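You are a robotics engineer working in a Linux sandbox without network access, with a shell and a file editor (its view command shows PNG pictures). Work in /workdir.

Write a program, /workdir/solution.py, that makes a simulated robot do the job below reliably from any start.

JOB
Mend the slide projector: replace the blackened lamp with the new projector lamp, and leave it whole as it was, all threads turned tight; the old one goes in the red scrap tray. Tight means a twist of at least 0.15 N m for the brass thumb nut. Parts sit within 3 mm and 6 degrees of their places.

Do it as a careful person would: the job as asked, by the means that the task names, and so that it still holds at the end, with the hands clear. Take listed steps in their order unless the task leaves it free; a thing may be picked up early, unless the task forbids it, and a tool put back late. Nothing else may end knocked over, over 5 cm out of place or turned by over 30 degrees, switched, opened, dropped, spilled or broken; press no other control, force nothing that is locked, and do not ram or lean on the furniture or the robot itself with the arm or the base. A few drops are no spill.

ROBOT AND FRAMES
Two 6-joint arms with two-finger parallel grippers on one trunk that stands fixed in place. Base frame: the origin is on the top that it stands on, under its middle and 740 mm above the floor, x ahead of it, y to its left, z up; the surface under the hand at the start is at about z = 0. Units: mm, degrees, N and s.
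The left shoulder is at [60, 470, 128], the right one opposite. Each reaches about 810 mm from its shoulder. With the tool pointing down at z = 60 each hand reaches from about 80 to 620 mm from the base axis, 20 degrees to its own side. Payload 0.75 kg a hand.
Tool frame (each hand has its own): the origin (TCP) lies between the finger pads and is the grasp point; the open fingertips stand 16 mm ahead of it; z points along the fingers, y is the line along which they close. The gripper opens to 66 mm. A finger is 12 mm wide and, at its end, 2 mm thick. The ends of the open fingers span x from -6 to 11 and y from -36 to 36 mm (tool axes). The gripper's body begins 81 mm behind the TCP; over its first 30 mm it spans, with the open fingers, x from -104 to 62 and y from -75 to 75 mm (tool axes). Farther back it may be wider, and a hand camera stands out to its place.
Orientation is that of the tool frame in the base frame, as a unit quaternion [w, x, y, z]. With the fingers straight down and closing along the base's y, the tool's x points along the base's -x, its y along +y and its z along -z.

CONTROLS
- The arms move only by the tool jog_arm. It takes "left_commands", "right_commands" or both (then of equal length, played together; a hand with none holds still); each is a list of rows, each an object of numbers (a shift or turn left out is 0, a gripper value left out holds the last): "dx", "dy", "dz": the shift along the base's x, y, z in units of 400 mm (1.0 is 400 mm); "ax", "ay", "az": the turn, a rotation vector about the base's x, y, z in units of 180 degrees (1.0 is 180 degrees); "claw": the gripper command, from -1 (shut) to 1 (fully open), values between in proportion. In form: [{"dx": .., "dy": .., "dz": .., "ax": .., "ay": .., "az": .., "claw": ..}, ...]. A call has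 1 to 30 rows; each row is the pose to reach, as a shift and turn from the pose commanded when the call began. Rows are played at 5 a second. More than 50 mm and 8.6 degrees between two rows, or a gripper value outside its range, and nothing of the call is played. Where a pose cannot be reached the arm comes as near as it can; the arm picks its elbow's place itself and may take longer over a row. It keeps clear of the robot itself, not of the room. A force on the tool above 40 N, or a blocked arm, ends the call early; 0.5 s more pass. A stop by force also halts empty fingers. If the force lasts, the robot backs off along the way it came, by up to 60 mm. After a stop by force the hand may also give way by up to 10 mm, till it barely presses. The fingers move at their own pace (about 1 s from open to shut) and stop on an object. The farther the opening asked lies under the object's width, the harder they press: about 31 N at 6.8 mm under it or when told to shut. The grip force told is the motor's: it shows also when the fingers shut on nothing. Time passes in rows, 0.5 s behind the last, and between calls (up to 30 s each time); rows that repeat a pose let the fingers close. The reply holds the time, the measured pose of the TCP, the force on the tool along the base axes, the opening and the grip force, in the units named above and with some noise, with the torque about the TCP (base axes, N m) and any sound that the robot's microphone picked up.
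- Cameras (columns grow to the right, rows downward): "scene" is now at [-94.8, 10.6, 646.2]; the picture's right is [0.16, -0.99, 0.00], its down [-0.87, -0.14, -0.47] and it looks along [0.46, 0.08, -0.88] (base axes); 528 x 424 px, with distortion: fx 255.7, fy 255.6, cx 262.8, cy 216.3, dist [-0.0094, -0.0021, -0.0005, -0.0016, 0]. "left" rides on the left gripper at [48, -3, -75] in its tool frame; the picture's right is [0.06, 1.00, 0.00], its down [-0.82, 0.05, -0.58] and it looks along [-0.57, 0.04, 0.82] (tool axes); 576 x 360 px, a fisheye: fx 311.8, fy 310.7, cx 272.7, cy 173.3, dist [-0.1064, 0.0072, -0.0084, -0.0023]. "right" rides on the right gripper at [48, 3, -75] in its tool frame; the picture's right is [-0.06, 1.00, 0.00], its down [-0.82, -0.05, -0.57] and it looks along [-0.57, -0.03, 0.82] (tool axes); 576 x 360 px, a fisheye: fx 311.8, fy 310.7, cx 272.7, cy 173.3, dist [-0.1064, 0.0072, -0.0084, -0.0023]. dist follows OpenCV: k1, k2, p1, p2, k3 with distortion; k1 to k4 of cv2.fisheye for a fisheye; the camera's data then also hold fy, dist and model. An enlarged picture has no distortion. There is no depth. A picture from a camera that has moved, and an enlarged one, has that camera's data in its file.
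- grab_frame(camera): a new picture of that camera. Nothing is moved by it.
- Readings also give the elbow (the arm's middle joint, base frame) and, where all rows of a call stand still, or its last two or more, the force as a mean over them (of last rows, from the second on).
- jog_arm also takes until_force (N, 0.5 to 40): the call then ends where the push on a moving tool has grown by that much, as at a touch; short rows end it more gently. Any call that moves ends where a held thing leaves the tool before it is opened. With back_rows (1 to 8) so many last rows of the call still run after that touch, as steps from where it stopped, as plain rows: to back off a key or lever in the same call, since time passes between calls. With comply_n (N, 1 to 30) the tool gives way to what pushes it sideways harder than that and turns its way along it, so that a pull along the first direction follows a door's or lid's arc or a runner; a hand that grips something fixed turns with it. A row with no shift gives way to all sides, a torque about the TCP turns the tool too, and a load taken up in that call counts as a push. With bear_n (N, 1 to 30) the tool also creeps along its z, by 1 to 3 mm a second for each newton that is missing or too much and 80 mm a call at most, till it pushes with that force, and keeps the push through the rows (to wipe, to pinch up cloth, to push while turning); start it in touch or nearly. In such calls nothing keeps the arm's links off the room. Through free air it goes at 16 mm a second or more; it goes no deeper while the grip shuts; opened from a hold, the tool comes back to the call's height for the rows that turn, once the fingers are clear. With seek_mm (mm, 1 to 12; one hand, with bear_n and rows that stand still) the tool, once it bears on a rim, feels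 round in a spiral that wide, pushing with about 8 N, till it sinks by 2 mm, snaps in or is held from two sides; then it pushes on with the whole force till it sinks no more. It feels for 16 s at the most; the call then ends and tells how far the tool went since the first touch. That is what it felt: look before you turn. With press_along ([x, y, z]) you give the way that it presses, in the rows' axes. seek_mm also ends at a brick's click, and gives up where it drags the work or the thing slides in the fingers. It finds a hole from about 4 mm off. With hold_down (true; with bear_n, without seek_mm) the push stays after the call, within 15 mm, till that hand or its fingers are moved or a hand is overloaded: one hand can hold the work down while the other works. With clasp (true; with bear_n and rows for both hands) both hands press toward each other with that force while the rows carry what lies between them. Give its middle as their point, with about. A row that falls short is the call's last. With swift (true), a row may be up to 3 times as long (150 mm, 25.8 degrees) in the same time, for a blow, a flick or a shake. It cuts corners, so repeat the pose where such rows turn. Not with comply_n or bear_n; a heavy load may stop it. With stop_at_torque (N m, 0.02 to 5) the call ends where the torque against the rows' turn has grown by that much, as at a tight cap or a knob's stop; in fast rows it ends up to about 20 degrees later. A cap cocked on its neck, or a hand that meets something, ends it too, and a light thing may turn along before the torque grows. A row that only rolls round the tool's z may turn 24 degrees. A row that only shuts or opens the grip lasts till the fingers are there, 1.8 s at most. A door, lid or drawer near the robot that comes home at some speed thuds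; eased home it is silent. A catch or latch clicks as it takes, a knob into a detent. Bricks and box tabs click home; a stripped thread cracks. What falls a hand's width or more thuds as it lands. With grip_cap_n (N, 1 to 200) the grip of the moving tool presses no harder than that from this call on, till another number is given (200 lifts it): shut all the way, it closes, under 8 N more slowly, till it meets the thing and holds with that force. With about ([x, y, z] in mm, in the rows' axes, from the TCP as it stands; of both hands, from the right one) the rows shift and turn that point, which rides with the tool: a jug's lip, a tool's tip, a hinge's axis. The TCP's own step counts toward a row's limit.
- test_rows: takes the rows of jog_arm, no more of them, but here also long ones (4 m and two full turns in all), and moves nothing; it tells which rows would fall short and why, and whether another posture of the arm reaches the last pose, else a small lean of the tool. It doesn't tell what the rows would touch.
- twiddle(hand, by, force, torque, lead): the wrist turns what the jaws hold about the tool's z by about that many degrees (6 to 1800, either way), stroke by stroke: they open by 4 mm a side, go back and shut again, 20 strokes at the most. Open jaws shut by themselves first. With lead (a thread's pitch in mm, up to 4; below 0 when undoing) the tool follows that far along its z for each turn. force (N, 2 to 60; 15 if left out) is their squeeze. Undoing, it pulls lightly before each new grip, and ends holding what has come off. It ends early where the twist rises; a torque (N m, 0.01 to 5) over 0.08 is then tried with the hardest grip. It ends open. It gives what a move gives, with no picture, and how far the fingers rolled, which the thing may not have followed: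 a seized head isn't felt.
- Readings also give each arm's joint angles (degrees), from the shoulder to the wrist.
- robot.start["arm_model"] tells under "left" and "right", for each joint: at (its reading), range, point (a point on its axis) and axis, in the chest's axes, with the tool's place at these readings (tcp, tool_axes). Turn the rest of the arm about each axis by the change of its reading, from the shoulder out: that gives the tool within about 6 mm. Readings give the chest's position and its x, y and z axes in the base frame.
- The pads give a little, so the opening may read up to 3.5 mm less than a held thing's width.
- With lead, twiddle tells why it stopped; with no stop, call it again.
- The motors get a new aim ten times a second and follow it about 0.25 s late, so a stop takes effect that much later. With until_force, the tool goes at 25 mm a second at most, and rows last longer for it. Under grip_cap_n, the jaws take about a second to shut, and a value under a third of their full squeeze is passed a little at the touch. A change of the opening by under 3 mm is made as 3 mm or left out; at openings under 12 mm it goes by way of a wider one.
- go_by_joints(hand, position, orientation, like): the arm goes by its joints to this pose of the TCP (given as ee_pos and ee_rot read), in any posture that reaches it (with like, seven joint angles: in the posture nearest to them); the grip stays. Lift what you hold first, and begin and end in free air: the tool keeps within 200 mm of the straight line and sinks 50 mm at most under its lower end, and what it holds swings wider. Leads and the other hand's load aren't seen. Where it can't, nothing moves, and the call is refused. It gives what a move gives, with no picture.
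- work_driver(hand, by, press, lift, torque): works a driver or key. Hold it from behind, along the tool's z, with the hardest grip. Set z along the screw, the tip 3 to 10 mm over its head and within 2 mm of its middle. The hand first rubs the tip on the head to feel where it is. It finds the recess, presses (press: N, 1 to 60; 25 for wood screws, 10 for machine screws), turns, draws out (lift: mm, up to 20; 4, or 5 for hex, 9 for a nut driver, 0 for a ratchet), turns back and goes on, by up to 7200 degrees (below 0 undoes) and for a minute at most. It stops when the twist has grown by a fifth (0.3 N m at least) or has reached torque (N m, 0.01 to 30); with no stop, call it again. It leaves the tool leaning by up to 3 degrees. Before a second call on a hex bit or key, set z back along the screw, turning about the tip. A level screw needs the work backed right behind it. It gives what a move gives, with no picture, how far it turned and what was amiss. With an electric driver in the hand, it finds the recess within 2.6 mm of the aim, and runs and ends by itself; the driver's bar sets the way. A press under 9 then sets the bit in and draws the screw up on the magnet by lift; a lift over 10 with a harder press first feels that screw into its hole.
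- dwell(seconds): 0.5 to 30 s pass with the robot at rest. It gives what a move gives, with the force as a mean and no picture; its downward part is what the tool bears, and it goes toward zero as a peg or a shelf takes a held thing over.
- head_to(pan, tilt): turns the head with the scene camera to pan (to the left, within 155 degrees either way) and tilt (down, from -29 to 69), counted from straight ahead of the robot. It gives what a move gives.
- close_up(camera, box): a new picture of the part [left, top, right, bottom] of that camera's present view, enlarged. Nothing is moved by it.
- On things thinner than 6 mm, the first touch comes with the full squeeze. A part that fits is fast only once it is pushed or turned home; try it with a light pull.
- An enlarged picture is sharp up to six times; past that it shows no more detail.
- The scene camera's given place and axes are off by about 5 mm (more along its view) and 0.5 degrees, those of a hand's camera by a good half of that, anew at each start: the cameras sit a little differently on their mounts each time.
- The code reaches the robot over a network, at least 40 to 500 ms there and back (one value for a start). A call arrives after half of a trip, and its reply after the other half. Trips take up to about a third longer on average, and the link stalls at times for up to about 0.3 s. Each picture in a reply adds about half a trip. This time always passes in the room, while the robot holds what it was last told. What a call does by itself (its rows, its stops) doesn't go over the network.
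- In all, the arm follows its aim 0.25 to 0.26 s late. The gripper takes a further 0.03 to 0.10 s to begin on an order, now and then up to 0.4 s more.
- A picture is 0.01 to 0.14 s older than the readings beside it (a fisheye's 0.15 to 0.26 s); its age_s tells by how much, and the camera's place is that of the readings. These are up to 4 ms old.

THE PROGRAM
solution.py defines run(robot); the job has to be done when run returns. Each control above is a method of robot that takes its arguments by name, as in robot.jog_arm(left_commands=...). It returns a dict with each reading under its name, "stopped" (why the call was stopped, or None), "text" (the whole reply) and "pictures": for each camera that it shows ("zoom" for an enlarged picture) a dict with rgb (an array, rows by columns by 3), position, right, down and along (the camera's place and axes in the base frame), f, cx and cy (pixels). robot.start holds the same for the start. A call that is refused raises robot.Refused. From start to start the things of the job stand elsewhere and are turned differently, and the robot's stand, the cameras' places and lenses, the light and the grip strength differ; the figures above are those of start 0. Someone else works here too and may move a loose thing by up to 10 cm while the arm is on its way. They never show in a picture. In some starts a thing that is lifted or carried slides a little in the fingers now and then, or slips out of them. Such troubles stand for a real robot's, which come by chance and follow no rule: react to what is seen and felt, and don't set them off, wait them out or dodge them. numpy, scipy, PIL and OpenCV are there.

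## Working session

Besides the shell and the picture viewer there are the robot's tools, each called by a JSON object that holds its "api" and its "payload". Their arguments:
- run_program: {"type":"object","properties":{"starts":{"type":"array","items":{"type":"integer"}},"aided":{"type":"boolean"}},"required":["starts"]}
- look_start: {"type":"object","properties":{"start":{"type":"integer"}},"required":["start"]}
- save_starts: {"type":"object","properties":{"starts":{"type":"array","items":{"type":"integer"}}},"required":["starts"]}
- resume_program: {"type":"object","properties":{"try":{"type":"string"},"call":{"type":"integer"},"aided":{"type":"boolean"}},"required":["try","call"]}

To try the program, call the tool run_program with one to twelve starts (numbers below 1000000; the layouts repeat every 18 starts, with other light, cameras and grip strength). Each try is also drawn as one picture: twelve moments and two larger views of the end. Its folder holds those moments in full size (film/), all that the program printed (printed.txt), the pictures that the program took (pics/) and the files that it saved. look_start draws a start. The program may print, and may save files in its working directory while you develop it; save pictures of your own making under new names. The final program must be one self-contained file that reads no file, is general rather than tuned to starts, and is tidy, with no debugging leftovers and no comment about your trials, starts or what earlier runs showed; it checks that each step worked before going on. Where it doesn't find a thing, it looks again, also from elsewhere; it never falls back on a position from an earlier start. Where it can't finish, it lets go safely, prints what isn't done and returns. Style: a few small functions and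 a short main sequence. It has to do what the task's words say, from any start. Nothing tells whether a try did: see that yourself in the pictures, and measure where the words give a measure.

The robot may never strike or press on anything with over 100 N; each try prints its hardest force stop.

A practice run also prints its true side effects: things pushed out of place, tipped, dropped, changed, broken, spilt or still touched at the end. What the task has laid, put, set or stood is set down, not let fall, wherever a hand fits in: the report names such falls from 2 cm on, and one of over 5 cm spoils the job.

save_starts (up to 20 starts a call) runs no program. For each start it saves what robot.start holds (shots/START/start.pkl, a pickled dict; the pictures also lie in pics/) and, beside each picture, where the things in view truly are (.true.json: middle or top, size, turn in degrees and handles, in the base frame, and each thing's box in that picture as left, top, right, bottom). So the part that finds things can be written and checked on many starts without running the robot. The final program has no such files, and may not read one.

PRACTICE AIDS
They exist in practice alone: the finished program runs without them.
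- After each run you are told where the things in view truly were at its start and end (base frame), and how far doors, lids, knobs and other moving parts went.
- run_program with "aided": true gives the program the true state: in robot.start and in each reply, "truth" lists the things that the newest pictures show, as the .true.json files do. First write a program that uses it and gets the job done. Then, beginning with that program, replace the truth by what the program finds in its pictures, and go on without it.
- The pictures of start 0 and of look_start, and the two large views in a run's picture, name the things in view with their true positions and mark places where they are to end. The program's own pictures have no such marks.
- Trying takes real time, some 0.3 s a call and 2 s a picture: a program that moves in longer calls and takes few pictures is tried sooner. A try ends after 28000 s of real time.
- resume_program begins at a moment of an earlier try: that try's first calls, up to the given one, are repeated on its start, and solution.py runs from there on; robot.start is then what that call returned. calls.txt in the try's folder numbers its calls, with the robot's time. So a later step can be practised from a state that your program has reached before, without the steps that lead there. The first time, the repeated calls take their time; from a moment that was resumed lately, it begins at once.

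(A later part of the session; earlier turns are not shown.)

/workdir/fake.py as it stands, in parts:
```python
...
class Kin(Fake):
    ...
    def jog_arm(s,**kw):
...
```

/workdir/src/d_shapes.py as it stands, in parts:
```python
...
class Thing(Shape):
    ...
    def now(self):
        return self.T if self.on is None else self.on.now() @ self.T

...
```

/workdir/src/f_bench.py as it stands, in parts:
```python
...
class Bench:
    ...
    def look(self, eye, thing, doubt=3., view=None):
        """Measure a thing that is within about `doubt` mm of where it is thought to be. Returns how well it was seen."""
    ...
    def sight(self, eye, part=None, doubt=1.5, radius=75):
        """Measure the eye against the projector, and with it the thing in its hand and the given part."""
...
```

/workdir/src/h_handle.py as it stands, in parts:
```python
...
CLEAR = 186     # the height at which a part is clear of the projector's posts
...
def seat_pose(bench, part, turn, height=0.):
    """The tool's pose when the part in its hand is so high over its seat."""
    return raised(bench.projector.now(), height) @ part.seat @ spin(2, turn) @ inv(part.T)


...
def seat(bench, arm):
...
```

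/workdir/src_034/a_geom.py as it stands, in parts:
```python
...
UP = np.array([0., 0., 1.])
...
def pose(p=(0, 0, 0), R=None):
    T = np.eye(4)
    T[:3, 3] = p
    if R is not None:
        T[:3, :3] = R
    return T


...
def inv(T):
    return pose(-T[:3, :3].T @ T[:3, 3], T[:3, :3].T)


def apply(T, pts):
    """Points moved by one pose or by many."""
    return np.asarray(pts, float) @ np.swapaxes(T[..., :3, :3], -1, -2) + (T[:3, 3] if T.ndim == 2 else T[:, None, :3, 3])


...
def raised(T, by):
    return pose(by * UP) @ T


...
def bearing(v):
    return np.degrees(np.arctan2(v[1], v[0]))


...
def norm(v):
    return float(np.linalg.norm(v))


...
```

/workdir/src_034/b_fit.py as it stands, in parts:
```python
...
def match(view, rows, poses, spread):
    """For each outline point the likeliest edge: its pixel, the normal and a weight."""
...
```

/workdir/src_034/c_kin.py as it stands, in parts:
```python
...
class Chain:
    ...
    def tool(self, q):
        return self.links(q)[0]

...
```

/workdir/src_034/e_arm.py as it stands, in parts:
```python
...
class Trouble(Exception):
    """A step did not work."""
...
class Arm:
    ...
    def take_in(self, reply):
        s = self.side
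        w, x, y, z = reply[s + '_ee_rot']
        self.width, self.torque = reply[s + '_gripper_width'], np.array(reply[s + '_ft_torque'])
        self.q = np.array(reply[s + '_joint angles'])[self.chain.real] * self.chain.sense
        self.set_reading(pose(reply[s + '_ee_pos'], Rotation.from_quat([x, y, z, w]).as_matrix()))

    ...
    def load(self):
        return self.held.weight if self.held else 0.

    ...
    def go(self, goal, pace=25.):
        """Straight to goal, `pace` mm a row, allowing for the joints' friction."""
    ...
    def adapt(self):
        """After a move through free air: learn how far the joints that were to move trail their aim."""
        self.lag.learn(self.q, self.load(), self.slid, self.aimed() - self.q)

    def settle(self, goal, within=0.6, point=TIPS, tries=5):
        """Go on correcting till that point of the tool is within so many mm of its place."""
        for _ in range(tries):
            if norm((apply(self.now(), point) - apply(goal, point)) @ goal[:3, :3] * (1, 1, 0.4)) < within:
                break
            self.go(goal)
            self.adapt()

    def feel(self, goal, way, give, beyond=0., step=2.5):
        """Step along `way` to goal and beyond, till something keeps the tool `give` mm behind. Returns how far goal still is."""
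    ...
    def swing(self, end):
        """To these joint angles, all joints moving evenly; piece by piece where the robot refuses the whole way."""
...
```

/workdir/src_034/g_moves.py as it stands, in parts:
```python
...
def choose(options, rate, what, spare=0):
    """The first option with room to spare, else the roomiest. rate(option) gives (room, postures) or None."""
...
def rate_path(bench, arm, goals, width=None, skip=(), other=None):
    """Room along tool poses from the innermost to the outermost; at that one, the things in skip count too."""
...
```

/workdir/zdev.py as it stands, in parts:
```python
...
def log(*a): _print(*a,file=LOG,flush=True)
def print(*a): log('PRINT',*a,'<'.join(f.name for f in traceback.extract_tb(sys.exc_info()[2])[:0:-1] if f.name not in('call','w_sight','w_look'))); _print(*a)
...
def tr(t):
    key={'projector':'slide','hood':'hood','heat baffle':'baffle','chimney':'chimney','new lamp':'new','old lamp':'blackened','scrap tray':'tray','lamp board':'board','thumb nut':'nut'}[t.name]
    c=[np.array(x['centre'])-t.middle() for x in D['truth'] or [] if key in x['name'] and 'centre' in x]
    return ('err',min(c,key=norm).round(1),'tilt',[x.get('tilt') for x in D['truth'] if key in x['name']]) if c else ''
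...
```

```bash
cd /workdir && awk '/STEP 10/,/STEP 11/' runs/038_start200028/log.txt | cut -c1-190 | grep -v 'swing\|way' | sed -n '18,48p'; grep CHECKPOINT runs/038_start200024/log.txt | tail -4;  grep CHECKPOINT runs/038_start200028/log.txt | tail -6
```

```text
  FIT83 r look<lift_out<pick 0.95 n273 0.0s  | hood 0.98 [-0.6  1.5 -1.5 -0.2  0.4  0.4]
   -> hood [ -58.4 -257.4  103.6] axis [0.   0.01 1.  ] yaw 84 inhand [  0.5  -0.5 129.8] [ 0.01  0.   -1.  ] err [ 5.4 -4.6 -0.6] tilt [0]
  FIT84 r look<lower_in<seat 0.96 n269 0.0s  | hood 0.97 [ 0.1  0.1  0.1 -0.2 -0.2 -0. ]
   -> hood [174.6 -84.3 258.5] axis [ 0. -0.  1.] yaw 83 inhand [  0.6  -0.7 129.9] [ 0.01 -0.   -1.  ] err [ 2.4 -2.7  1.5] tilt [0]
632.4 r go<lower_in<seat P[  4.5  -1.9 288.5] ln[ 0.  -0.3] j6 7 lag[-3.7 -5.1 17.8  0.4] F[2.5, 9.0, 1.2] Mz-0.04 w23.7/30.2  
  FIT85 r sight<lower_in<seat 0.96 n318 0.1s cam [ 0.2  0.3 -0.3 -0.   0.   0.1] | hood 0.98 [ 0.  0. -0. -0.  0. -0.]
633.5 r go<settle<lower_in P[  4.3  -0.3 287.9] ln[ 0.1 -0.3] j6 7 lag[-3.9 -5.3 17.6  0.6] F[3.1, 11.0, 0.4] Mz-0.03 w23.7/29.8  
634.2 r go<settle<lower_in P[  2.9   0.2 289.6] ln[0.6 0.2] j6 7 lag[-0.1 -5.5 16.7  0.1] F[2.9, 9.2, 0.1] Mz-0.07 w23.7/30.3  
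635.0 r go<settle<lower_in P[  2.5  -1.6 289.6] ln[ 0.7 -0.3] j6 7 lag[ 1.  -0.2 14.  -0.1] F[-2.0, -5.0, -7.5] Mz-0.01 w23.7/29.7  
636.0 r go<settle<lower_in P[  2.5  -1.4 291.3] ln[ 0.5 -0.2] j6 7 lag[-0.4  0.4 12.5 -0.2] F[-0.8, -6.9, -9.2] Mz0.0 w23.7/30.6  
636.8 r go<settle<lower_in P[  3.7  -0.6 287.2] ln[0.2 0.2] j6 7 lag[-2.9 -1.2  9.4  0.1] F[0.5, 2.3, 0.0] Mz0.07 w23.7/29.9  
638.0 r go<feel<lower_in P[  2.8  -1.4 284.2] ln[ 0.2 -0.2] j6 7 lag[-3.7 -4.3 17.2  0.1] F[3.1, 8.8, 0.9] Mz0.05 w23.7/30.0  
639.0 r go<feel<lower_in P[  2.6   0.1 283.1] ln[ 0.3 -0.3] j6 7 lag[-3.1 -3.9 15.3  0.2] F[3.2, 8.8, 0.2] Mz0.06 w23.7/30.1  
640.1 r go<feel<lower_in P[  2.7   0.1 283.1] ln[ 0.4 -0.2] j6 7 lag[ 0.2 -4.9 14.8  0.1] F[1.9, 8.9, 0.7] Mz-0.06 w23.7/30.3  
643.5 r go<lower_in<seat P[  2.7  -1.1 202.9] ln[ 0.5 -0.2] j6 7 lag[-0.  -1.4 15.2  0.1] F[1.7, 6.8, -1.7] Mz-0.05 w23.7/30.4  
  FIT86 r sight<lower_in<seat 0.97 n390 0.1s cam [ 0.1  0.  -0.5  0.  -0.  -0. ] | hood 0.99 [ 0.   0.  -0.   0.  -0.1 -0. ]
644.8 r go<settle<lower_in P[  3.7  -0.5 200.5] ln[ 0.8 -0.2] j6 7 lag[-2.9 -1.1 13.5  0.5] F[0.6, 5.0, -1.9] Mz-0.04 w23.7/29.7  
645.7 r go<settle<lower_in P[  4.2   0.7 198.8] ln[0.7 0.1] j6 7 lag[-1.1 -0.5  5.7  0.3] F[-0.5, 0.1, -0.7] Mz-0.06 w23.7/29.4  
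646.5 r go<settle<lower_in P[  2.5  -0.  197.4] ln[ 0.1 -0. ] j6 7 lag[ 2.  -1.1  6.6 -0.5] F[-0.6, 0.4, -2.4] Mz0.06 w23.7/30.5  
647.3 r go<settle<lower_in P[  2.2  -0.4 196.4] ln[-0.  -0.1] j6 7 lag[ 2.3  0.5  8.  -0.6] F[-0.2, -1.9, -3.0] Mz0.05 w23.7/30.0  
648.1 r go<settle<lower_in P[  3.5  -0.7 198. ] ln[ 0.4 -0.3] j6 7 lag[ 2.6  2.2 22.6 -0.4] F[0.5, 0.1, -7.2] Mz0.04 w23.7/29.7  
649.5 r go<feel<lower_in P[  2.8  -0.6 195.6] ln[ 0.5 -0.2] j6 7 lag[ 0.7 -1.3 15.   0.1] F[0.6, 6.1, -1.6] Mz-0.03 w23.7/30.0  
651.1 r go<feel<lower_in P[  2.5   0.  192.1] ln[ 0.5 -0. ] j6 7 lag[ 1.9  0.6  6.4 -0. ] F[-0.2, 0.0, -1.5] Mz-0.05 w23.7/29.8  
651.9 r go<feel<lower_in P[  2.9   0.1 189.7] ln[ 0.5 -0. ] j6 7 lag[2.1 0.2 5.7 0. ] F[-0.7, 0.9, -1.7] Mz-0.05 w23.7/29.7  
652.7 r go<feel<lower_in P[  2.8  -0.  189.4] ln[ 0.5 -0. ] j6 7 lag[2.1 0.4 5.9 0. ] F[0.0, 0.2, -1.0] Mz-0.05 w23.7/30.1  
653.5 r go<seat<put_on P[  2.6   0.1 185.5] ln[0.4 0.1] j6 7 lag[2.4 0.4 5.6 0. ] F[-0.4, 0.3, -0.6] Mz-0.05 w23.7/29.9  
654.3 r go<feel<seat P[  2.7  -0.4 184.1] ln[ 0.4 -0.1] j6 7 lag[2.4 0.3 5.2 0. ] F[-1.1, 0.2, -1.7] Mz-0.02 w23.7/30.0  
655.4 r go<feel<seat P[  2.7  -0.4 183.2] ln[ 0.4 -0.1] j6 7 lag[2.3 0.4 3.6 0.1] F[0.5, 1.9, 8.8] Mz-0.01 w23.7/30.2  
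656.5 r go<feel<seat P[  2.7  -0.4 183.2] ln[ 0.7 -0.1] j6 7 lag[2.1 0.5 1.1 0. ] F[-0.8, 0.8, 10.5] Mz0.02 w23.7/29.9  
657.3 r go<seat<put_on P[  2.7  -0.4 183.2] ln[ 0.7 -0.1] j6 7 lag[1.8 0.1 5.9 0. ] F[-1.8, -1.9, 0.6] Mz0.0 w23.7/29.9  
658.3 r jaws<let_go<seat P[  2.9  -3.  182.8] ln[ 0.8 -0.4] j6 7 lag[-0.8  0.4  5.6  0.1] F[0.3, 1.8, 3.0] Mz-0.01 w37.7/0.1  
CHECKPOINT 10 calls 811 True
CHECKPOINT 11 calls 888 True
CHECKPOINT 12 calls 1002 True
CHECKPOINT 13 calls 1003 True
CHECKPOINT 8 calls 419 True
CHECKPOINT 9 calls 499 True
CHECKPOINT 10 calls 630 True
CHECKPOINT 11 calls 704 True
CHECKPOINT 12 calls 778 True
CHECKPOINT 13 calls 779 True
```

```bash
cd /workdir && cp -r src src_038 && cat mk.py && cat > xw.py <<'EOF'

STAR = [(1, 0), (-1, 0), (0, 1), (0, -1), (0.7, 0.7), (-0.7, -0.7), (0.7, -0.7), (-0.7, 0.7)]
def wig(bench, arm, goal, amp, push):
    short = lambda: arm.now()[2,3]-goal[2,3]
    R=bench.projector.now()[:3,:2]
    for k,way in enumerate(STAR):
        if short() < 1.5: return k
        arm.go(pose(amp*R@way) @ raised(goal, max(short() - push,-2)), 1.2)
    return 8 if short()<1.5 else -1
def seek(bench, arm, goal):
    r=arm.robot.jog_arm(**{arm.side+'_commands':[{}]*2}, bear_n=6, seek_mm=4, press_along=[0,0,-1])
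    arm.take_in(r); arm.aim=arm.chain.tool(arm.q + arm.lag(arm.q, arm.load(), 0))
    log('SEEK',r['time_s'],r['stopped'],[l for l in r['text'].split('\n') if l and not l.startswith(('left','right','chest','head','time_s','truth'))],(inv(bench.projector.T)@arm.now())[:3,3])
    return 0 if arm.now()[2,3]-goal[2,3]<1.5 else -1
def lower_in(bench, arm, turns):
    part = arm.held
    heights = np.linspace(0, CLEAR - part.seat[2, 3], 3)
    turn, qs = choose(turns, lambda a: rate_path(bench, arm, [seat_pose(bench, part, a, h) for h in heights], None, [part]), 'fit the ' + part.name)
    swing(bench, arm, qs[-1])
    bench.look(arm, part, 1.)
    lead = apply(part.T, (0, 0, 0))
    mouth=part.mouths[0]
    aim = lambda height: seat_pose(bench, part, turn, height)
    arm.go(aim(mouth + 6), 6); arm.adapt(); bench.sight(arm); arm.settle(aim(mouth + 3), 0.7, lead)
    log('TOP',arm.feel(aim(mouth - 4), -UP, 3.5, 2, 3))
    mouth=23; dice=np.random.default_rng(0); P=bench.projector.now()
    for i in range(20):
        off=np.r_[dice.normal(0,.6,2),0]; yaw=dice.normal(0,.6)
        aim = lambda height: pose(off) @ seat_pose(bench, part, turn+yaw, height)
        arm.go(aim(mouth + 5), 6); arm.adapt(); arm.settle(aim(mouth + 3), 0.7, lead,2)
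        s=arm.feel(aim(mouth - 4), -UP, 3.5, 2, 3); at=(inv(P)@arm.now()@part.T); t=D['t']
        m=i%4
        k=None if s<1.5 else seek(bench,arm,aim(mouth-4)) if m==3 else wig(bench,arm,aim(mouth-4),(2.5,4,2.5)[m],(3.5,3.5,2.)[m])
        at2=(inv(P)@arm.now()@part.T)
        log('TRIAL',i,m,'at',at[:3,3],round(bearing(at[:,0]),1),'k',k,'then',at2[:3,3],round(bearing(at2[:,0]),1),round(D['t']-t),*tr(bench.projector))
    raise Trouble('end')
EOF
python3 mk.py raw=1 tries=1 last=9 from=038_start200024:8 x=xw.py
```

```text
"""mk.py [key=value ...] [from=RUN:STEP] [x=extra.py] -> solution.py with the development wrapper;  mk.py final"""
import sys,glob,pickle,base64,zlib
src=''.join(open(f).read() for f in sorted(glob.glob('/workdir/src/[a-y]_*.py')))
if sys.argv[1:]==['final']: open('/workdir/solution.py','w').write(src); sys.exit()
opt={}; extra=''
for a in sys.argv[1:]:
    k,v=a.split('=')
    if k=='from':
        run,step=v.split(':'); n,st=pickle.load(open(glob.glob(f'/workdir/runs/{run}*/states.pkl')[0],'rb'))[int(step)]
        opt.update(state=base64.b64encode(zlib.compress(pickle.dumps(st))).decode(),first=int(step)+1,calls=n); print('resume',glob.glob(f'/workdir/runs/{run}*')[0],'call',n)
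    elif k=='x': extra=open(v).read()
    else: opt[k]=int(v)
open('/workdir/solution.py','w').write(src+extra+'\nOPT=%r\n'%opt+open('/workdir/zdev.py').read())
resume /workdir/runs/038_start200024 call 401
```

{"api": "resume_program", "payload": {"try": "038_start200024", "call": 401, "aided": true}}

```text
start 200024: the program ran to its end; ended at 861 s after 191 calls; force stops 0; side effects: none; picture: runs/039_start200024/film.png
truly, at the start (base frame, mm): slide projector middle [291.0, 11.0, 87.0], turned 102.0 degrees; lamp hood middle [304.0, -53.0, 107.0], turned 102.0 degrees; new projector lamp middle [316.0, 172.0, 16.0], turned -130.0 degrees; brass thumb nut middle [341.0, -46.0, 178.0], turned 102.0 degrees; brass thumb nut middle [267.0, -61.0, 178.0], turned 102.0 degrees; scrap top [41.0, -166.0, 4.0], turned 72.0 degrees; red scrap tray middle [41.0, -166.0, 15.0], turned 72.0 degrees; spare lamp parts board middle [442.0, 297.0, 11.0], turned 18.0 degrees
truly, at the end (base frame, mm): slide projector middle [291.0, 11.0, 87.0], turned 101.0 degrees; lamp chimney middle [303.0, -53.0, 84.0], turned 101.0 degrees; copper heat baffle middle [-135.0, -142.0, 9.0], turned -154.0 degrees; lamp hood middle [215.0, -239.0, 73.0], turned 98.0 degrees; new projector lamp middle [304.0, -54.0, 79.0], turned -121.0 degrees; brass thumb nut middle [337.0, -178.0, 16.0], turned -154.0 degrees; brass thumb nut middle [157.0, -59.0, 16.0], turned -174.0 degrees; blackened lamp middle [37.0, -170.0, 20.0], turned 147.0 degrees; scrap top [41.0, -166.0, 4.0], turned 72.0 degrees; spare lamp parts board middle [442.0, 297.0, 11.0], turned 18.0 degrees
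truly, parts that move: toaster browning dial turns from 0 (shut) to 250 (open) degrees: 100 at the start, 100 to 100 on the way, 100 at the end; toaster cancel button slides from 0 (shut) to 2 (open) mm: -0 at the start, -0 to -0 on the way, -0 at the end
Trouble: end
Not done: fit the heat baffle
```

```bash
cd /workdir && grep 'TRIAL\|SEEK\|TOP' runs/039_start200024/log.txt | cut -c1-330
```

```text
TOP -1.9844551233441337
TRIAL 0 0 at [ -0.32   0.12 161.36] 0.4 k 2 then [ -1.97   0.43 158.38] 0.4 5 err [-1.3 -1.1 -0.2] tilt [0]
TRIAL 1 1 at [ -0.24  -0.33 163.23] 0.2 k 3 then [ -1.47   1.31 157.57] -0.3 9 err [-1.3 -1.1 -0.2] tilt [0]
TRIAL 2 2 at [ -0.36  -0.92 162.45] -0.4 k -1 then [ -0.47  -0.89 162.72] -0.5 22 err [-1.3 -1.1 -0.2] tilt [0]
SEEK 652.2 stopped in row 2 (right hand): it sank and bears again, or is held from two sides; the commanded pose is now the measured one ['the right tool went since the first touch: [-0.2, 0.0, -2.9]', 'stopped in row 2 (right hand): it sank and bears again, or is held from two sides; the commanded pose is now the measured one']
TRIAL 3 3 at [ -0.17  -0.02 162.05] 0.0 k 0 then [ -0.03  -0.18 159.36] 0.3 8 err [-1.3 -1.1 -0.2] tilt [0]
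TRIAL 4 0 at [ -0.29   1.1  161.74] -0.7 k 6 then [ -0.49   0.73 158.15] -0.7 17 err [-1.3 -1.1 -0.2] tilt [0]
TRIAL 5 1 at [ -0.01  -0.26 161.93] -0.1 k 2 then [ -1.83   0.85 158.02] -0.1 6 err [-1.3 -1.1 -0.2] tilt [0]
TRIAL 6 2 at [ -0.12  -0.54 161.81] -0.1 k 3 then [ -0.27   0.59 158.69] -0.4 8 err [-1.3 -1.1 -0.2] tilt [0]
SEEK 714.0 stopped in row 2 (right hand): it sank and bears again, or is held from two sides; the commanded pose is now the measured one ['the right tool went since the first touch: [-0.9, -0.6, -24.1]', 'stopped in row 2 (right hand): it sank and bears again, or is held from two sides; the commanded pose is now the measured one
TRIAL 7 3 at [ -0.24  -0.96 161.7 ] 0.2 k 0 then [ -0.28  -0.16 137.59] 0.5 5 err [-1.3 -1.1 -0.2] tilt [0]
TRIAL 8 0 at [ -0.41  -1.04 157.51] -0.4 k None then [ -0.41  -1.04 157.51] -0.4 0 err [-1.3 -1.1 -0.2] tilt [0]
TRIAL 9 1 at [ -0.1    0.61 161.32] 0.2 k 2 then [ -1.68   1.03 158.64] 0.2 6 err [-1.3 -1.1 -0.2] tilt [0]
TRIAL 10 2 at [ -0.01   0.65 159.93] -0.1 k 2 then [ -1.01   0.65 158.34] -0.1 5 err [-1.3 -1.1 -0.2] tilt [0]
SEEK 755.1 stopped in row 2 (right hand): it sank and bears again, or is held from two sides; the commanded pose is now the measured one ['the right tool went since the first touch: [-0.2, -0.8, -24.0]', 'stopped in row 2 (right hand): it sank and bears again, or is held from two sides; the commanded pose is now the measured one
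TRIAL 11 3 at [  0.18  -0.86 161.52] 0.2 k 0 then [ -0.64  -0.56 137.18] 0.1 5 err [-1.3 -1.1 -0.2] tilt [0]
TRIAL 12 0 at [  0.02   0.62 161.09] 0.2 k 2 then [ -1.82   0.96 156.11] 0.3 6 err [-1.3 -1.1 -0.2] tilt [0]
TRIAL 13 1 at [ -0.99  -0.12 158.08] 0.9 k None then [ -0.99  -0.12 158.08] 0.9 0 err [-1.3 -1.1 -0.2] tilt [0]
TRIAL 14 2 at [ -0.09  -0.73 154.47] 0.2 k None then [ -0.09  -0.73 154.47] 0.2 0 err [-1.3 -1.1 -0.2] tilt [0]
SEEK 798.0 stopped in row 2 (right hand): it sank and bears again, or is held from two sides; the commanded pose is now the measured one ['the right tool went since the first touch: [-0.9, -1.7, -22.7]', 'stopped in row 2 (right hand): it sank and bears again, or is held from two sides; the commanded pose is now the measured one
TRIAL 15 3 at [ -0.47   0.21 161.03] 0.9 k 0 then [ -1.11   0.74 137.88] 1.5 15 err [-1.3 -1.1 -0.2] tilt [0]
TRIAL 16 0 at [ -0.09  -0.95 155.51] -0.1 k None then [ -0.09  -0.95 155.51] -0.1 0 err [-1.3 -1.1 -0.2] tilt [0]
TRIAL 17 1 at [ -0.58   1.   155.03] 0.4 k None then [ -0.58   1.   155.03] 0.4 0 err [-1.3 -1.1 -0.2] tilt [0]
TRIAL 18 2 at [  0.22   0.02 161.12] 0.2 k 2 then [ -1.62  -0.15 157.61] 0.0 6 err [-1.3 -1.1 -0.2] tilt [0]
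TRIAL 19 3 at [ -0.65  -0.37 154.77] -0.5 k None then [ -0.65  -0.37 154.77] -0.5 0 err [-1.3 -1.1 -0.2] tilt [0]
```

```bash
cd /workdir && grep -A4 'SEEK' runs/039_start200024/log.txt | grep -v TRIAL | cut -c1-150 | sed 's/stopped in row.*//' ; grep -B1 SEEK runs/039_start200024/log.txt | grep feel | cut -c1-150
```

```text
SEEK 652.2 
653.1 r go<lower_in<seat P[  1.1  -0.2 181.2] ln[-0.3  0.3] j6 43 lag[ 1.8  3.6 15.5 -0.5] F[-4.5, -7.6, -4.6] Mz0.07 w11.4/32.6  
654.0 r go<settle<lower_in P[  1.4   0.1 182.1] ln[-0.4  0.4] j6 42 lag[-2.   6.1 14.9  0.3] F[-2.7, -8.0, -5.3] Mz0.04 w11.2/33.0  
654.8 r go<settle<lower_in P[  2.4  -1.1 183.3] ln[ 0.  -0.1] j6 43 lag[-3.   5.7 27.9  0.7] F[2.6, 2.4, -2.6] Mz0.08 w11.2/33.3  
--
SEEK 714.0 
715.8 r go<lower_in<seat P[  1.6  -0.9 182. ] ln[-0.4  0.7] j6 43 lag[ 2.9  4.7 19.4 -0.6] F[-5.2, -7.0, -4.2] Mz0.08 w11.2/33.4  
716.8 r go<settle<lower_in P[  2.5  -2.1 181.8] ln[-0.2  0.4] j6 43 lag[-1.5  5.3 32.   0.1] F[3.1, 2.8, -3.3] Mz0.21 w11.2/33.2  
717.7 r go<settle<lower_in P[  2.   -2.  180.9] ln[-0.3  0.1] j6 43 lag[-3.4  2.8 27.3  0.1] F[4.3, 7.4, -0.8] Mz0.08 w11.2/32.7  
--
SEEK 755.1 
756.7 r go<lower_in<seat P[  1.2  -0.1 180.3] ln[-0.4  0. ] j6 44 lag[-0.5  8.2 24.6  0.6] F[-3.4, -6.9, -4.7] Mz-0.06 w11.2/33.1  
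757.6 r go<settle<lower_in P[  1.4   0.1 181.4] ln[-0.3  0.2] j6 44 lag[ 3.3  6.1 22.7 -0.6] F[-4.4, -6.0, -3.3] Mz0.02 w11.2/32.9  
758.5 r go<settle<lower_in P[  1.7   0.1 181.7] ln[-0.2  0.3] j6 44 lag[ 3.6  6.2 23.3 -0.7] F[-4.1, -7.8, -5.0] Mz0.06 w11.2/32.6  
--
SEEK 798.0 
799.7 r go<lower_in<seat P[  0.7  -0.4 180.9] ln[-0.2  0.3] j6 44 lag[ 1.7  9.6 29.4 -0.5] F[-4.0, -6.1, -5.3] Mz0.08 w11.2/33.0  
800.6 r go<settle<lower_in P[  1.2  -0.9 179.7] ln[-0.6  0.6] j6 44 lag[ 1.2  9.2 28.8 -0.4] F[-3.9, -6.8, -4.1] Mz0.05 w11.2/33.1  
801.6 r go<settle<lower_in P[  2.4  -0.9 180.9] ln[-0.6  0.8] j6 43 lag[ 1.7  8.7 29.3 -0.3] F[-4.8, -8.1, -4.6] Mz0.03 w11.2/32.8  
644.0 r go<feel<lower_in P[  2.2  -1.  180.7] ln[ 0.3 -0.3] j6 43 lag[-2.2  3.1  0.   0.5] F[2.4, 1.6, 11.8] Mz-0.04 w11.2/32.9  
708.9 r go<feel<lower_in P[  2.   -2.  180.4] ln[ 0.5 -0.1] j6 44 lag[-2.1  3.8  4.   0.7] F[2.1, 3.3, 12.1] Mz-0.08 w11.2/33.5  
750.3 r go<feel<lower_in P[  2.5  -1.9 180.2] ln[ 0.4 -0.2] j6 44 lag[-0.1  1.7 23.4 -0.5] F[4.9, 8.6, 2.2] Mz0.07 w11.2/33.4  
783.0 r go<feel<lower_in P[  2.   -0.9 179.7] ln[0.  0.1] j6 44 lag[-4.3  6.9 28.4  1.1] F[5.5, 6.2, 2.8] Mz-0.14 w11.2/32.7  
```

```bash
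cd /workdir && python3 - <<'EOF'
import glob,re,numpy as np
free=[];last=[]
for d in glob.glob('runs/03[48]_*'):
    L=[l for l in open(d+'/log.txt') if re.match(r'\d+\.\d [lr] ',l)]
    for a,b in zip(L,L[1:]):
        if 'go<feel' in a:
            F=np.array(eval(re.search(r'F(\[.*?\])',a).group(1))); kind=a.split()[2]
            if kind=='go<feel<grip' : free.append((F[2],np.linalg.norm(F),d,a[:60]))
            if kind in('go<feel<put','go<feel<seat','go<feel<lower_in'): last.append((F[2],d[5:],a[:60],'go<feel' in b))
print(np.percentile([f[0] for f in free],[50,90,99,100]),np.percentile([f[1] for f in free],[50,90,99,100]))
print(np.percentile([f[0] for f in last if not f[3]],[10,50,90,99,100]))
for f in sorted(last,reverse=True)[:14]: print(f)
EOF
grep -B8 -A3 'was stopped' runs/038_start200030/log.txt | cut -c1-220
```

```text
[ 2.3    3.3   12.545 22.8  ] [ 2.8186875   7.4006712  13.19516355 23.24585985]
[-0.91   8.45  15.3   26.261 35.4  ]
(np.float64(35.4), '038_start200030', '293.3 l go<feel<put B[122.4 279.8  20.7] ln[0.6 0. ] j6 78 l', False)
(np.float64(35.4), '038_start200030', '282.7 l go<feel<put B[122.7 279.5  20.5] ln[ 0.6 -0.4] j6 78', False)
(np.float64(30.4), '038_start200031', '280.9 l go<feel<put B[ 19.3 238.3  19.4] ln[-0.  -0.5] j6 -1', False)
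(np.float64(29.6), '038_start200020', '358.0 l go<feel<put B[280.1 363.2  19.6] ln[0.1 0.2] j6 119 ', False)
(np.float64(26.8), '034_start3009', '396.1 l go<feel<put B[217.5 280.1  18.8] ln[-0.2  0.1] j6 -1', False)
(np.float64(25.7), '038_start200027', '292.2 l go<feel<put B[ 63.  259.7  18.9] ln[ 0.4 -0.2] j6 79', False)
(np.float64(25.5), '038_start200023', '354.3 l go<feel<put B[279.  381.7  19. ] ln[-0.2  0.1] j6 15', False)
(np.float64(25.4), '034_start5011', '300.5 l go<feel<put B[297.4 540.5  17. ] ln[-0.1  0.1] j6 15', False)
(np.float64(25.1), '034_start1008', '287.1 l go<feel<put B[277.1 481.9  24.2] ln[0. 0.] j6 123 la', False)
(np.float64(24.7), '034_start1006', '433.1 l go<feel<put B[ 55.2 255.5  26. ] ln[-0.2  0.1] j6 4 ', False)
(np.float64(23.7), '038_start200030', '281.7 l go<feel<put B[122.7 279.5  20.6] ln[ 0.6 -0.4] j6 78', True)
(np.float64(23.0), '038_start200030', '292.5 l go<feel<put B[122.5 279.8  20.8] ln[0.6 0.1] j6 78 l', True)
(np.float64(22.8), '034_start1007', '296.4 l go<feel<put B[282.8 541.9  22.6] ln[0.5 0.2] j6 -9 l', False)
(np.float64(22.6), '038_start200029', '371.7 l go<feel<put B[339.7 462.6  19.5] ln[0.  0.3] j6 93 l', False)
276.7 l go<feel<put B[122.4 280.5  29.9] ln[0.3 0. ] j6 77 lag[ 1.1 -1.2  0.7  0. ] F[-0.3, 0.0, 1.1] Mz0.04 w11.2/33.1  
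277.7 l go<feel<put B[122.6 280.5  27.2] ln[0.3 0. ] j6 77 lag[ 0.9 -1.2  0.8  0. ] F[-1.4, -0.7, 1.1] Mz0.08 w11.2/33.1  
278.7 l go<feel<put B[122.8 280.3  24.6] ln[0.3 0. ] j6 77 lag[ 0.7 -1.   0.9  0.2] F[-1.1, -0.1, 0.9] Mz0.05 w11.2/32.7  
279.7 l go<feel<put B[122.8 280.3  22. ] ln[0.2 0.2] j6 78 lag[ 0.6 -0.9  1.   0.5] F[-0.1, 0.3, 1.1] Mz-0.08 w11.2/33.0  
280.5 l go<feel<put B[122.8 279.6  20.9] ln[ 0.3 -0.6] j6 77 lag[-0.4 -2.3  2.9 -0.2] F[1.5, -3.3, 0.4] Mz0.02 w11.2/33.2  
281.7 l go<feel<put B[122.7 279.5  20.6] ln[ 0.6 -0.4] j6 78 lag[-0.1 -0.2 -2.7  0.2] F[-1.4, 9.1, 23.7] Mz-0.18 w11.2/33.6  
282.7 l go<feel<put B[122.7 279.5  20.5] ln[ 0.6 -0.4] j6 78 lag[ 0.8  0.1 -5.1  0.2] F[-4.3, 9.1, 35.4] Mz0.01 w11.2/33.1  
283.4 l go<put<park B[122.8 279.5  20.7] ln[ 0.6 -0.4] j6 78 lag[ 1.7 -4.5  3.3  0. ] F[1.9, 0.7, 5.8] Mz-0.05 w11.2/32.8 stopped in row 1 (left hand): the force on the tool passed its limit at 40 N (the readings are fro
PRINT Trouble: the left arm was stopped: stopped in row 1 (left hand): the force on the tool passed its limit at 40 N (the readings are from after the stop); the commanded pose is now the measured one rows<go<put<park<ta
285.1 l go<back_off<recover B[122.5 279.6  45.2] ln[ 0.5 -0.3] j6 77 lag[ 2.5 -7.5  8.   0.1] F[0.2, 0.3, -5.4] Mz0.01 w11.2/33.3  ['stops so far: 1, the hardest at 40 N']
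286.0 l swing<swing<put B[122.8 279.3  64.6] ln[ 0.5 -0.3] j6 77 lag F[-1.0, -0.6, -4.4] Mz0.07 w11.2/33.1  ['stops so far: 1, the hardest at 40 N']
  FIT32 l look<put<park 0.97 n464 0.1s  | heat baffle 1.00 [ 0.  -0.  -0.1  0.2  0.4  0.1]
```

```bash
cd /workdir && awk '/STEP 7/,/STEP 8/' runs/038_start200020/log.txt | cut -c1-210 | head -40; awk '/STEP 7/,/STEP 8/' runs/038_start200019/log.txt | cut -c1-200 | grep -v '^ ' | tail -22; grep END runs/038_start200019/log.txt
```

```text
===== STEP 7 put_on ['new lamp'] t 484.7 cpu 20
487.7 r swing<swing<rest B[  20.1 -312.4  191. ] ln[-0.2  0.4] j6 -0 lag F[-1.2, -1.0, -3.3] Mz-0.06 w44.4/0.0  
490.9 r swing<swing<rest B[ 287.  -473.8  345.4] ln[ 6.9 -2.3] j6 -0 lag F[-3.6, 0.4, -5.2] Mz-0.06 w44.4/0.1  
494.5 l jaws<grip<pick B[279.6 464.5 342.7] ln[ 5.  -3.1] j6 0 lag[-1.2  0.   3.5 -0. ] F[1.3, 0.3, 0.8] Mz0.01 w44.8/0.0  
496.8 l swing<swing<reach B[316.6 192.   84.7] ln[ -9.6 -17. ] j6 -92 lag F[-0.5, 0.5, 2.4] Mz0.01 w44.8/0.0  
  FIT55 l look<measure<grip 0.78 n383 0.3s  | lamp board 0.86 [-1.4 -0.7  0.9  1.5  0.5  0.1]
   -> lamp board [353.  224.8   8.7] axis [ 0.01 -0.02  1.  ] yaw 33 err [-1.   1.2  2.3] tilt [0]
  FIT56 l look<measure<grip 0.30 n297 1.4s  | new lamp 0.37 [  7.3 -10.6   7.5  -2.2   0.3   1.9]
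   -> new lamp [307.3 171.9  17.1] axis [0.48 0.88 0.  ] yaw 39 err [45.7 10.1  6.9] tilt [90]
  FIT57 l look<spot<find 0.97 n179 0.0s  | new lamp 0.98 [-0.6  1.   5.4  0.2  0.1 14.5]
   -> new lamp [353.9 180.6  23.4] axis [-0.83  0.55  0.  ] yaw 114 err [-0.9  1.4  0.6] tilt [90]
502.0 l jaws<grip<pick B[316.  192.1  83.4] ln[ -9.8 -16.8] j6 -92 lag[ 0.5 -2.6  3.7 -0.4] F[-0.9, 1.5, 1.5] Mz0.07 w44.8/0.0  
504.4 l swing<swing<reach B[360.3 175.2  91.3] ln[-0.2 -0.1] j6 12 lag F[-4.1, 5.1, -1.1] Mz-0.05 w44.8/0.1  
  FIT58 l look<measure<grip 0.96 n324 0.0s  | lamp board 0.98 [ 0.4  1.   0.7 -0.9 -0.2  0. ]
   -> lamp board [353.4 225.8   9.4] axis [ 0.   -0.01  1.  ] yaw 33 err [-1.4  0.2  1.6] tilt [0]
  FIT59 l look<measure<grip 0.96 n315 0.0s  | new lamp 0.98 [ 0.3  1.1  0.2 -1.   1.2  0.1]
   -> new lamp [354.2 181.7  23.5] axis [-0.83  0.55  0.01] yaw -150 err [-1.2  0.3  0.5] tilt [90]
506.8 l jaws<grip<pick B[360.6 174.9  91.5] ln[-0.2 -0.1] j6 12 lag[ 3.  -4.6  7.4 -0. ] F[-3.4, 4.0, -0.4] Mz-0.08 w44.8/0.0  
508.3 l go<reach<grip B[361.8 177.1  57.6] ln[-0.8  0.6] j6 11 lag[1.5 0.4 2.  0.2] F[0.2, -0.8, 2.7] Mz0.05 w44.8/0.0  
  FIT60 l look<measure<grip 0.92 n278 0.0s  | lamp board 0.94 [ 0.1 -0.4  0.3 -0.   0.   0. ]
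   -> lamp board [353.5 225.4   9.6] axis [ 0.   -0.01  1.  ] yaw 33 err [-1.5  0.6  1.4] tilt [0]
  FIT61 l look<measure<grip 0.96 n343 0.0s  | new lamp 0.97 [-0.  -0.5  0.3  1.3 -0.8 -0. ]
   -> new lamp [354.2 181.2  23.8] axis [-0.83  0.55  0.01] yaw 134 err [-1.2  0.8  0.2] tilt [90]
510.6 l go<settle<grip B[362.  175.1  59.3] ln[0.2 1.2] j6 13 lag[ 2.3 -5.3  7.3 -0.1] F[-4.5, 4.7, 0.1] Mz-0.01 w44.8/0.0  
511.7 l go<settle<grip B[360.7 175.8  57.2] ln[0.2 1.7] j6 13 lag[-0.9 -1.4  2.5 -0.2] F[0.0, 0.3, 1.2] Mz-0.05 w44.8/0.1  
513.0 l go<feel<grip B[361.  175.8  48. ] ln[0.1 2. ] j6 13 lag[-0.7 -1.7  2.5 -0.3] F[0.7, -0.5, 2.4] Mz0.1 w44.8/0.0  
514.3 l go<feel<grip B[361.  176.9  38.6] ln[0.3 2. ] j6 13 lag[ 1.7 -0.1  2.9  0.7] F[1.0, -1.0, 1.1] Mz-0.05 w44.8/0.0  
515.4 l go<feel<grip B[360.6 177.1  31.5] ln[0.1 1.9] j6 13 lag[ 1.6 -0.6  2.2  0.4] F[0.4, -0.2, 1.8] Mz-0.06 w44.8/0.1  
516.7 l jaws<grasp<grip B[360.2 177.4  29.8] ln[-0.1  2.2] j6 14 lag[ 2.  -0.9  3.9  0.1] F[-0.7, 0.5, 3.7] Mz0.09 w30.2/29.0  
517.8 l jaws<grasp<grip B[360.2 177.4  29.8] ln[-0.1  2.2] j6 14 lag[ 2.  -0.9  3.9  0.1] F[0.8, -0.9, 4.6] Mz0.08 w30.2/29.5  
520.0 l go<lift_out<pick B[359.9 178.1  36.8] ln[-0.4  2.4] j6 13 lag[ 6.2 -5.5 17.1  0.1] F[0.7, 0.1, -3.2] Mz0.03 w30.2/28.8  
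521.1 l go<settle<lift_out B[361.  177.1  38. ] ln[-0.1  2.4] j6 14 lag[ 3.7 -6.9 15.9 -0.2] F[2.0, -2.5, -2.8] Mz-0.03 w30.2/29.4  
522.6 l go<lift_out<pick B[359.5 177.3  58.7] ln[0.1 2.5] j6 14 lag[ 3.6 -6.8 17.3 -0.4] F[1.0, 0.2, -4.1] Mz0.04 w30.2/29.0  
  FIT62 l look<lift_out<pick 0.95 n298 0.1s  | new lamp 0.98 [ 0.1  0.2  0.   0.2  0.  -0.5]
   -> new lamp [353.6 181.5  52.6] axis [-0.84  0.55  0.01] yaw 79 inhand [ 9.7 -0.1 39.2] [ 1.   -0.    0.01] err [-1.6  0.5  0.4] tilt [90]
524.7 l swing<swing<put B[343.5 194.  150.2] ln[0.3 2.5] j6 13 lag F[0.6, -0.4, -3.9] Mz-0.05 w30.2/28.6  
526.7 l swing<swing<put B[342.1  -6.6  69.7] ln[-0.3  0.7] j6 12 lag F[-5.5, 9.6, -0.6] Mz0.08 w30.2/29.1  
  FIT63 l look<put<park 0.96 n298 0.0s  | new lamp 0.97 [ 0.   0.1 -0.  -0.1 -0.  -0. ]
   -> new lamp [337.7  -1.2  63.9] axis [-0.67  0.75  0.  ] yaw 78 inhand [ 9.7 -0.  39.2] [ 1.   -0.    0.01] err [-1.7  0.2  0.1] tilt [90]
529.0 l go<put<park B[344.5  -6.8  39.2] ln[-0.4  0.4] j6 12 lag[ 2.7  1.1  5.2 -0.2] F[-0.6, -0.9, 1.8] Mz0.06 w30.2/29.1  
393.9 r go<feel<grip B[  87.4 -315.3   43.6] ln[  5.3 -19.2] j6 17 lag[ 1.6 -1.1  0.5 -0.4] F[-0.9, 0.7, 2.2] Mz0.03 w42.9/0.0  
394.7 r go<feel<grip B[  87.5 -318.3   35.7] ln[  5.3 -19.3] j6 17 lag[ 2.3 -1.1 -0.1  0. ] F[-0.9, 1.2, 1.9] Mz-0.09 w42.9/0.1  
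395.5 r go<feel<grip B[  88.2 -321.1   28.4] ln[  5.3 -19.2] j6 17 lag[ 2.3 -0.9  0.1 -0.2] F[-0.3, 0.6, 2.2] Mz-0.12 w42.9/0.0  
396.7 r jaws<grasp<grip B[  88.2 -321.4   27.9] ln[  5.3 -19.3] j6 17 lag[ 2.3 -0.6  0.6 -0.2] F[-1.4, 0.7, 4.1] Mz-0.08 w27.8/28.9  
397.5 r jaws<grasp<grip B[  88.2 -321.3   27.8] ln[  5.3 -19.3] j6 17 lag[ 2.3 -0.7  0.7 -0.2] F[0.1, 0.1, 4.1] Mz-0.09 w27.8/28.9  
399.1 r go<lift_out<pick B[  89.  -322.6   36.7] ln[  5.5 -19.6] j6 17 lag[0.6 6.  4.  0.2] F[-0.3, -0.8, -3.8] Mz-0.02 w27.8/29.5  
399.9 r go<settle<lift_out B[  89.1 -322.4   36.8] ln[  5.4 -19.5] j6 17 lag[0.4 6.2 3.8 0.3] F[-0.3, -0.8, -3.2] Mz-0.02 w27.8/28.5  
400.8 r go<settle<lift_out B[  87.9 -321.9   36.7] ln[  5.3 -19.4] j6 17 lag[-0.8  6.5  3.9  0.7] F[0.4, 0.0, -2.5] Mz-0.01 w27.8/29.3  
401.9 r go<lift_out<pick B[  88.  -322.4   57.6] ln[  5.3 -19.4] j6 18 lag[-0.7  6.6  4.5  0.8] F[-0.2, 0.0, -3.7] Mz-0.03 w27.8/28.5  
PRINT Trouble: there is no room to pass the new lamp on choose<hand_over<fetch<put_on
409.3 r go<back_off<recover B[  88.4 -321.4   81.2] ln[  5.5 -19.3] j6 18 lag[-0.7  5.5  5.8  0.3] F[0.0, 0.7, -3.8] Mz-0.09 w27.8/28.7  
411.9 r swing<swing<rest B[ 272.6 -474.9  341.7] ln[ 1.5 -1.3] j6 -0 lag F[-1.0, 0.6, -4.0] Mz0.12 w27.8/29.3  
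PRINT Trouble: there is no room to pass the new lamp on choose<hand_over<fetch<put_on
418.4 r go<back_off<recover B[ 272.9 -475.2  365.6] ln[ 1.5 -1.4] j6 -0 lag[ 0.5 -1.6  6.1  0.1] F[-2.0, 0.2, -4.8] Mz-0.04 w27.8/28.9  
PRINT Trouble: there is no room to pass the new lamp on choose<hand_over<fetch<put_on
425.0 r go<back_off<recover B[ 273.6 -475.7  390.3] ln[ 1.6 -1.3] j6 0 lag[-0.4 -1.3  5.  -0. ] F[-3.7, 1.4, -5.4] Mz-0.04 w27.4/29.4  
426.1 r swing<swing<rest B[ 273.2 -475.2  342.3] ln[ 1.5 -1.2] j6 0 lag F[2.4, -0.5, 3.3] Mz0.0 w27.8/28.7  
PRINT Trouble: there is no room to pass the new lamp on choose<hand_over<fetch<put_on
433.0 r go<back_off<recover B[ 274.7 -474.6  366.8] ln[ 1.4 -1. ] j6 1 lag[-0.7 -0.6  5.3  0.1] F[-3.2, 0.1, -5.0] Mz-0.02 w27.4/29.2  
PRINT Trouble: there is no room to pass the new lamp on choose<hand_over<fetch<put_on
CHECKPOINT 7 calls 296 False
===== STEP 8 park [''] t 433.0 cpu 41
END t 460.2 cpu 42
```

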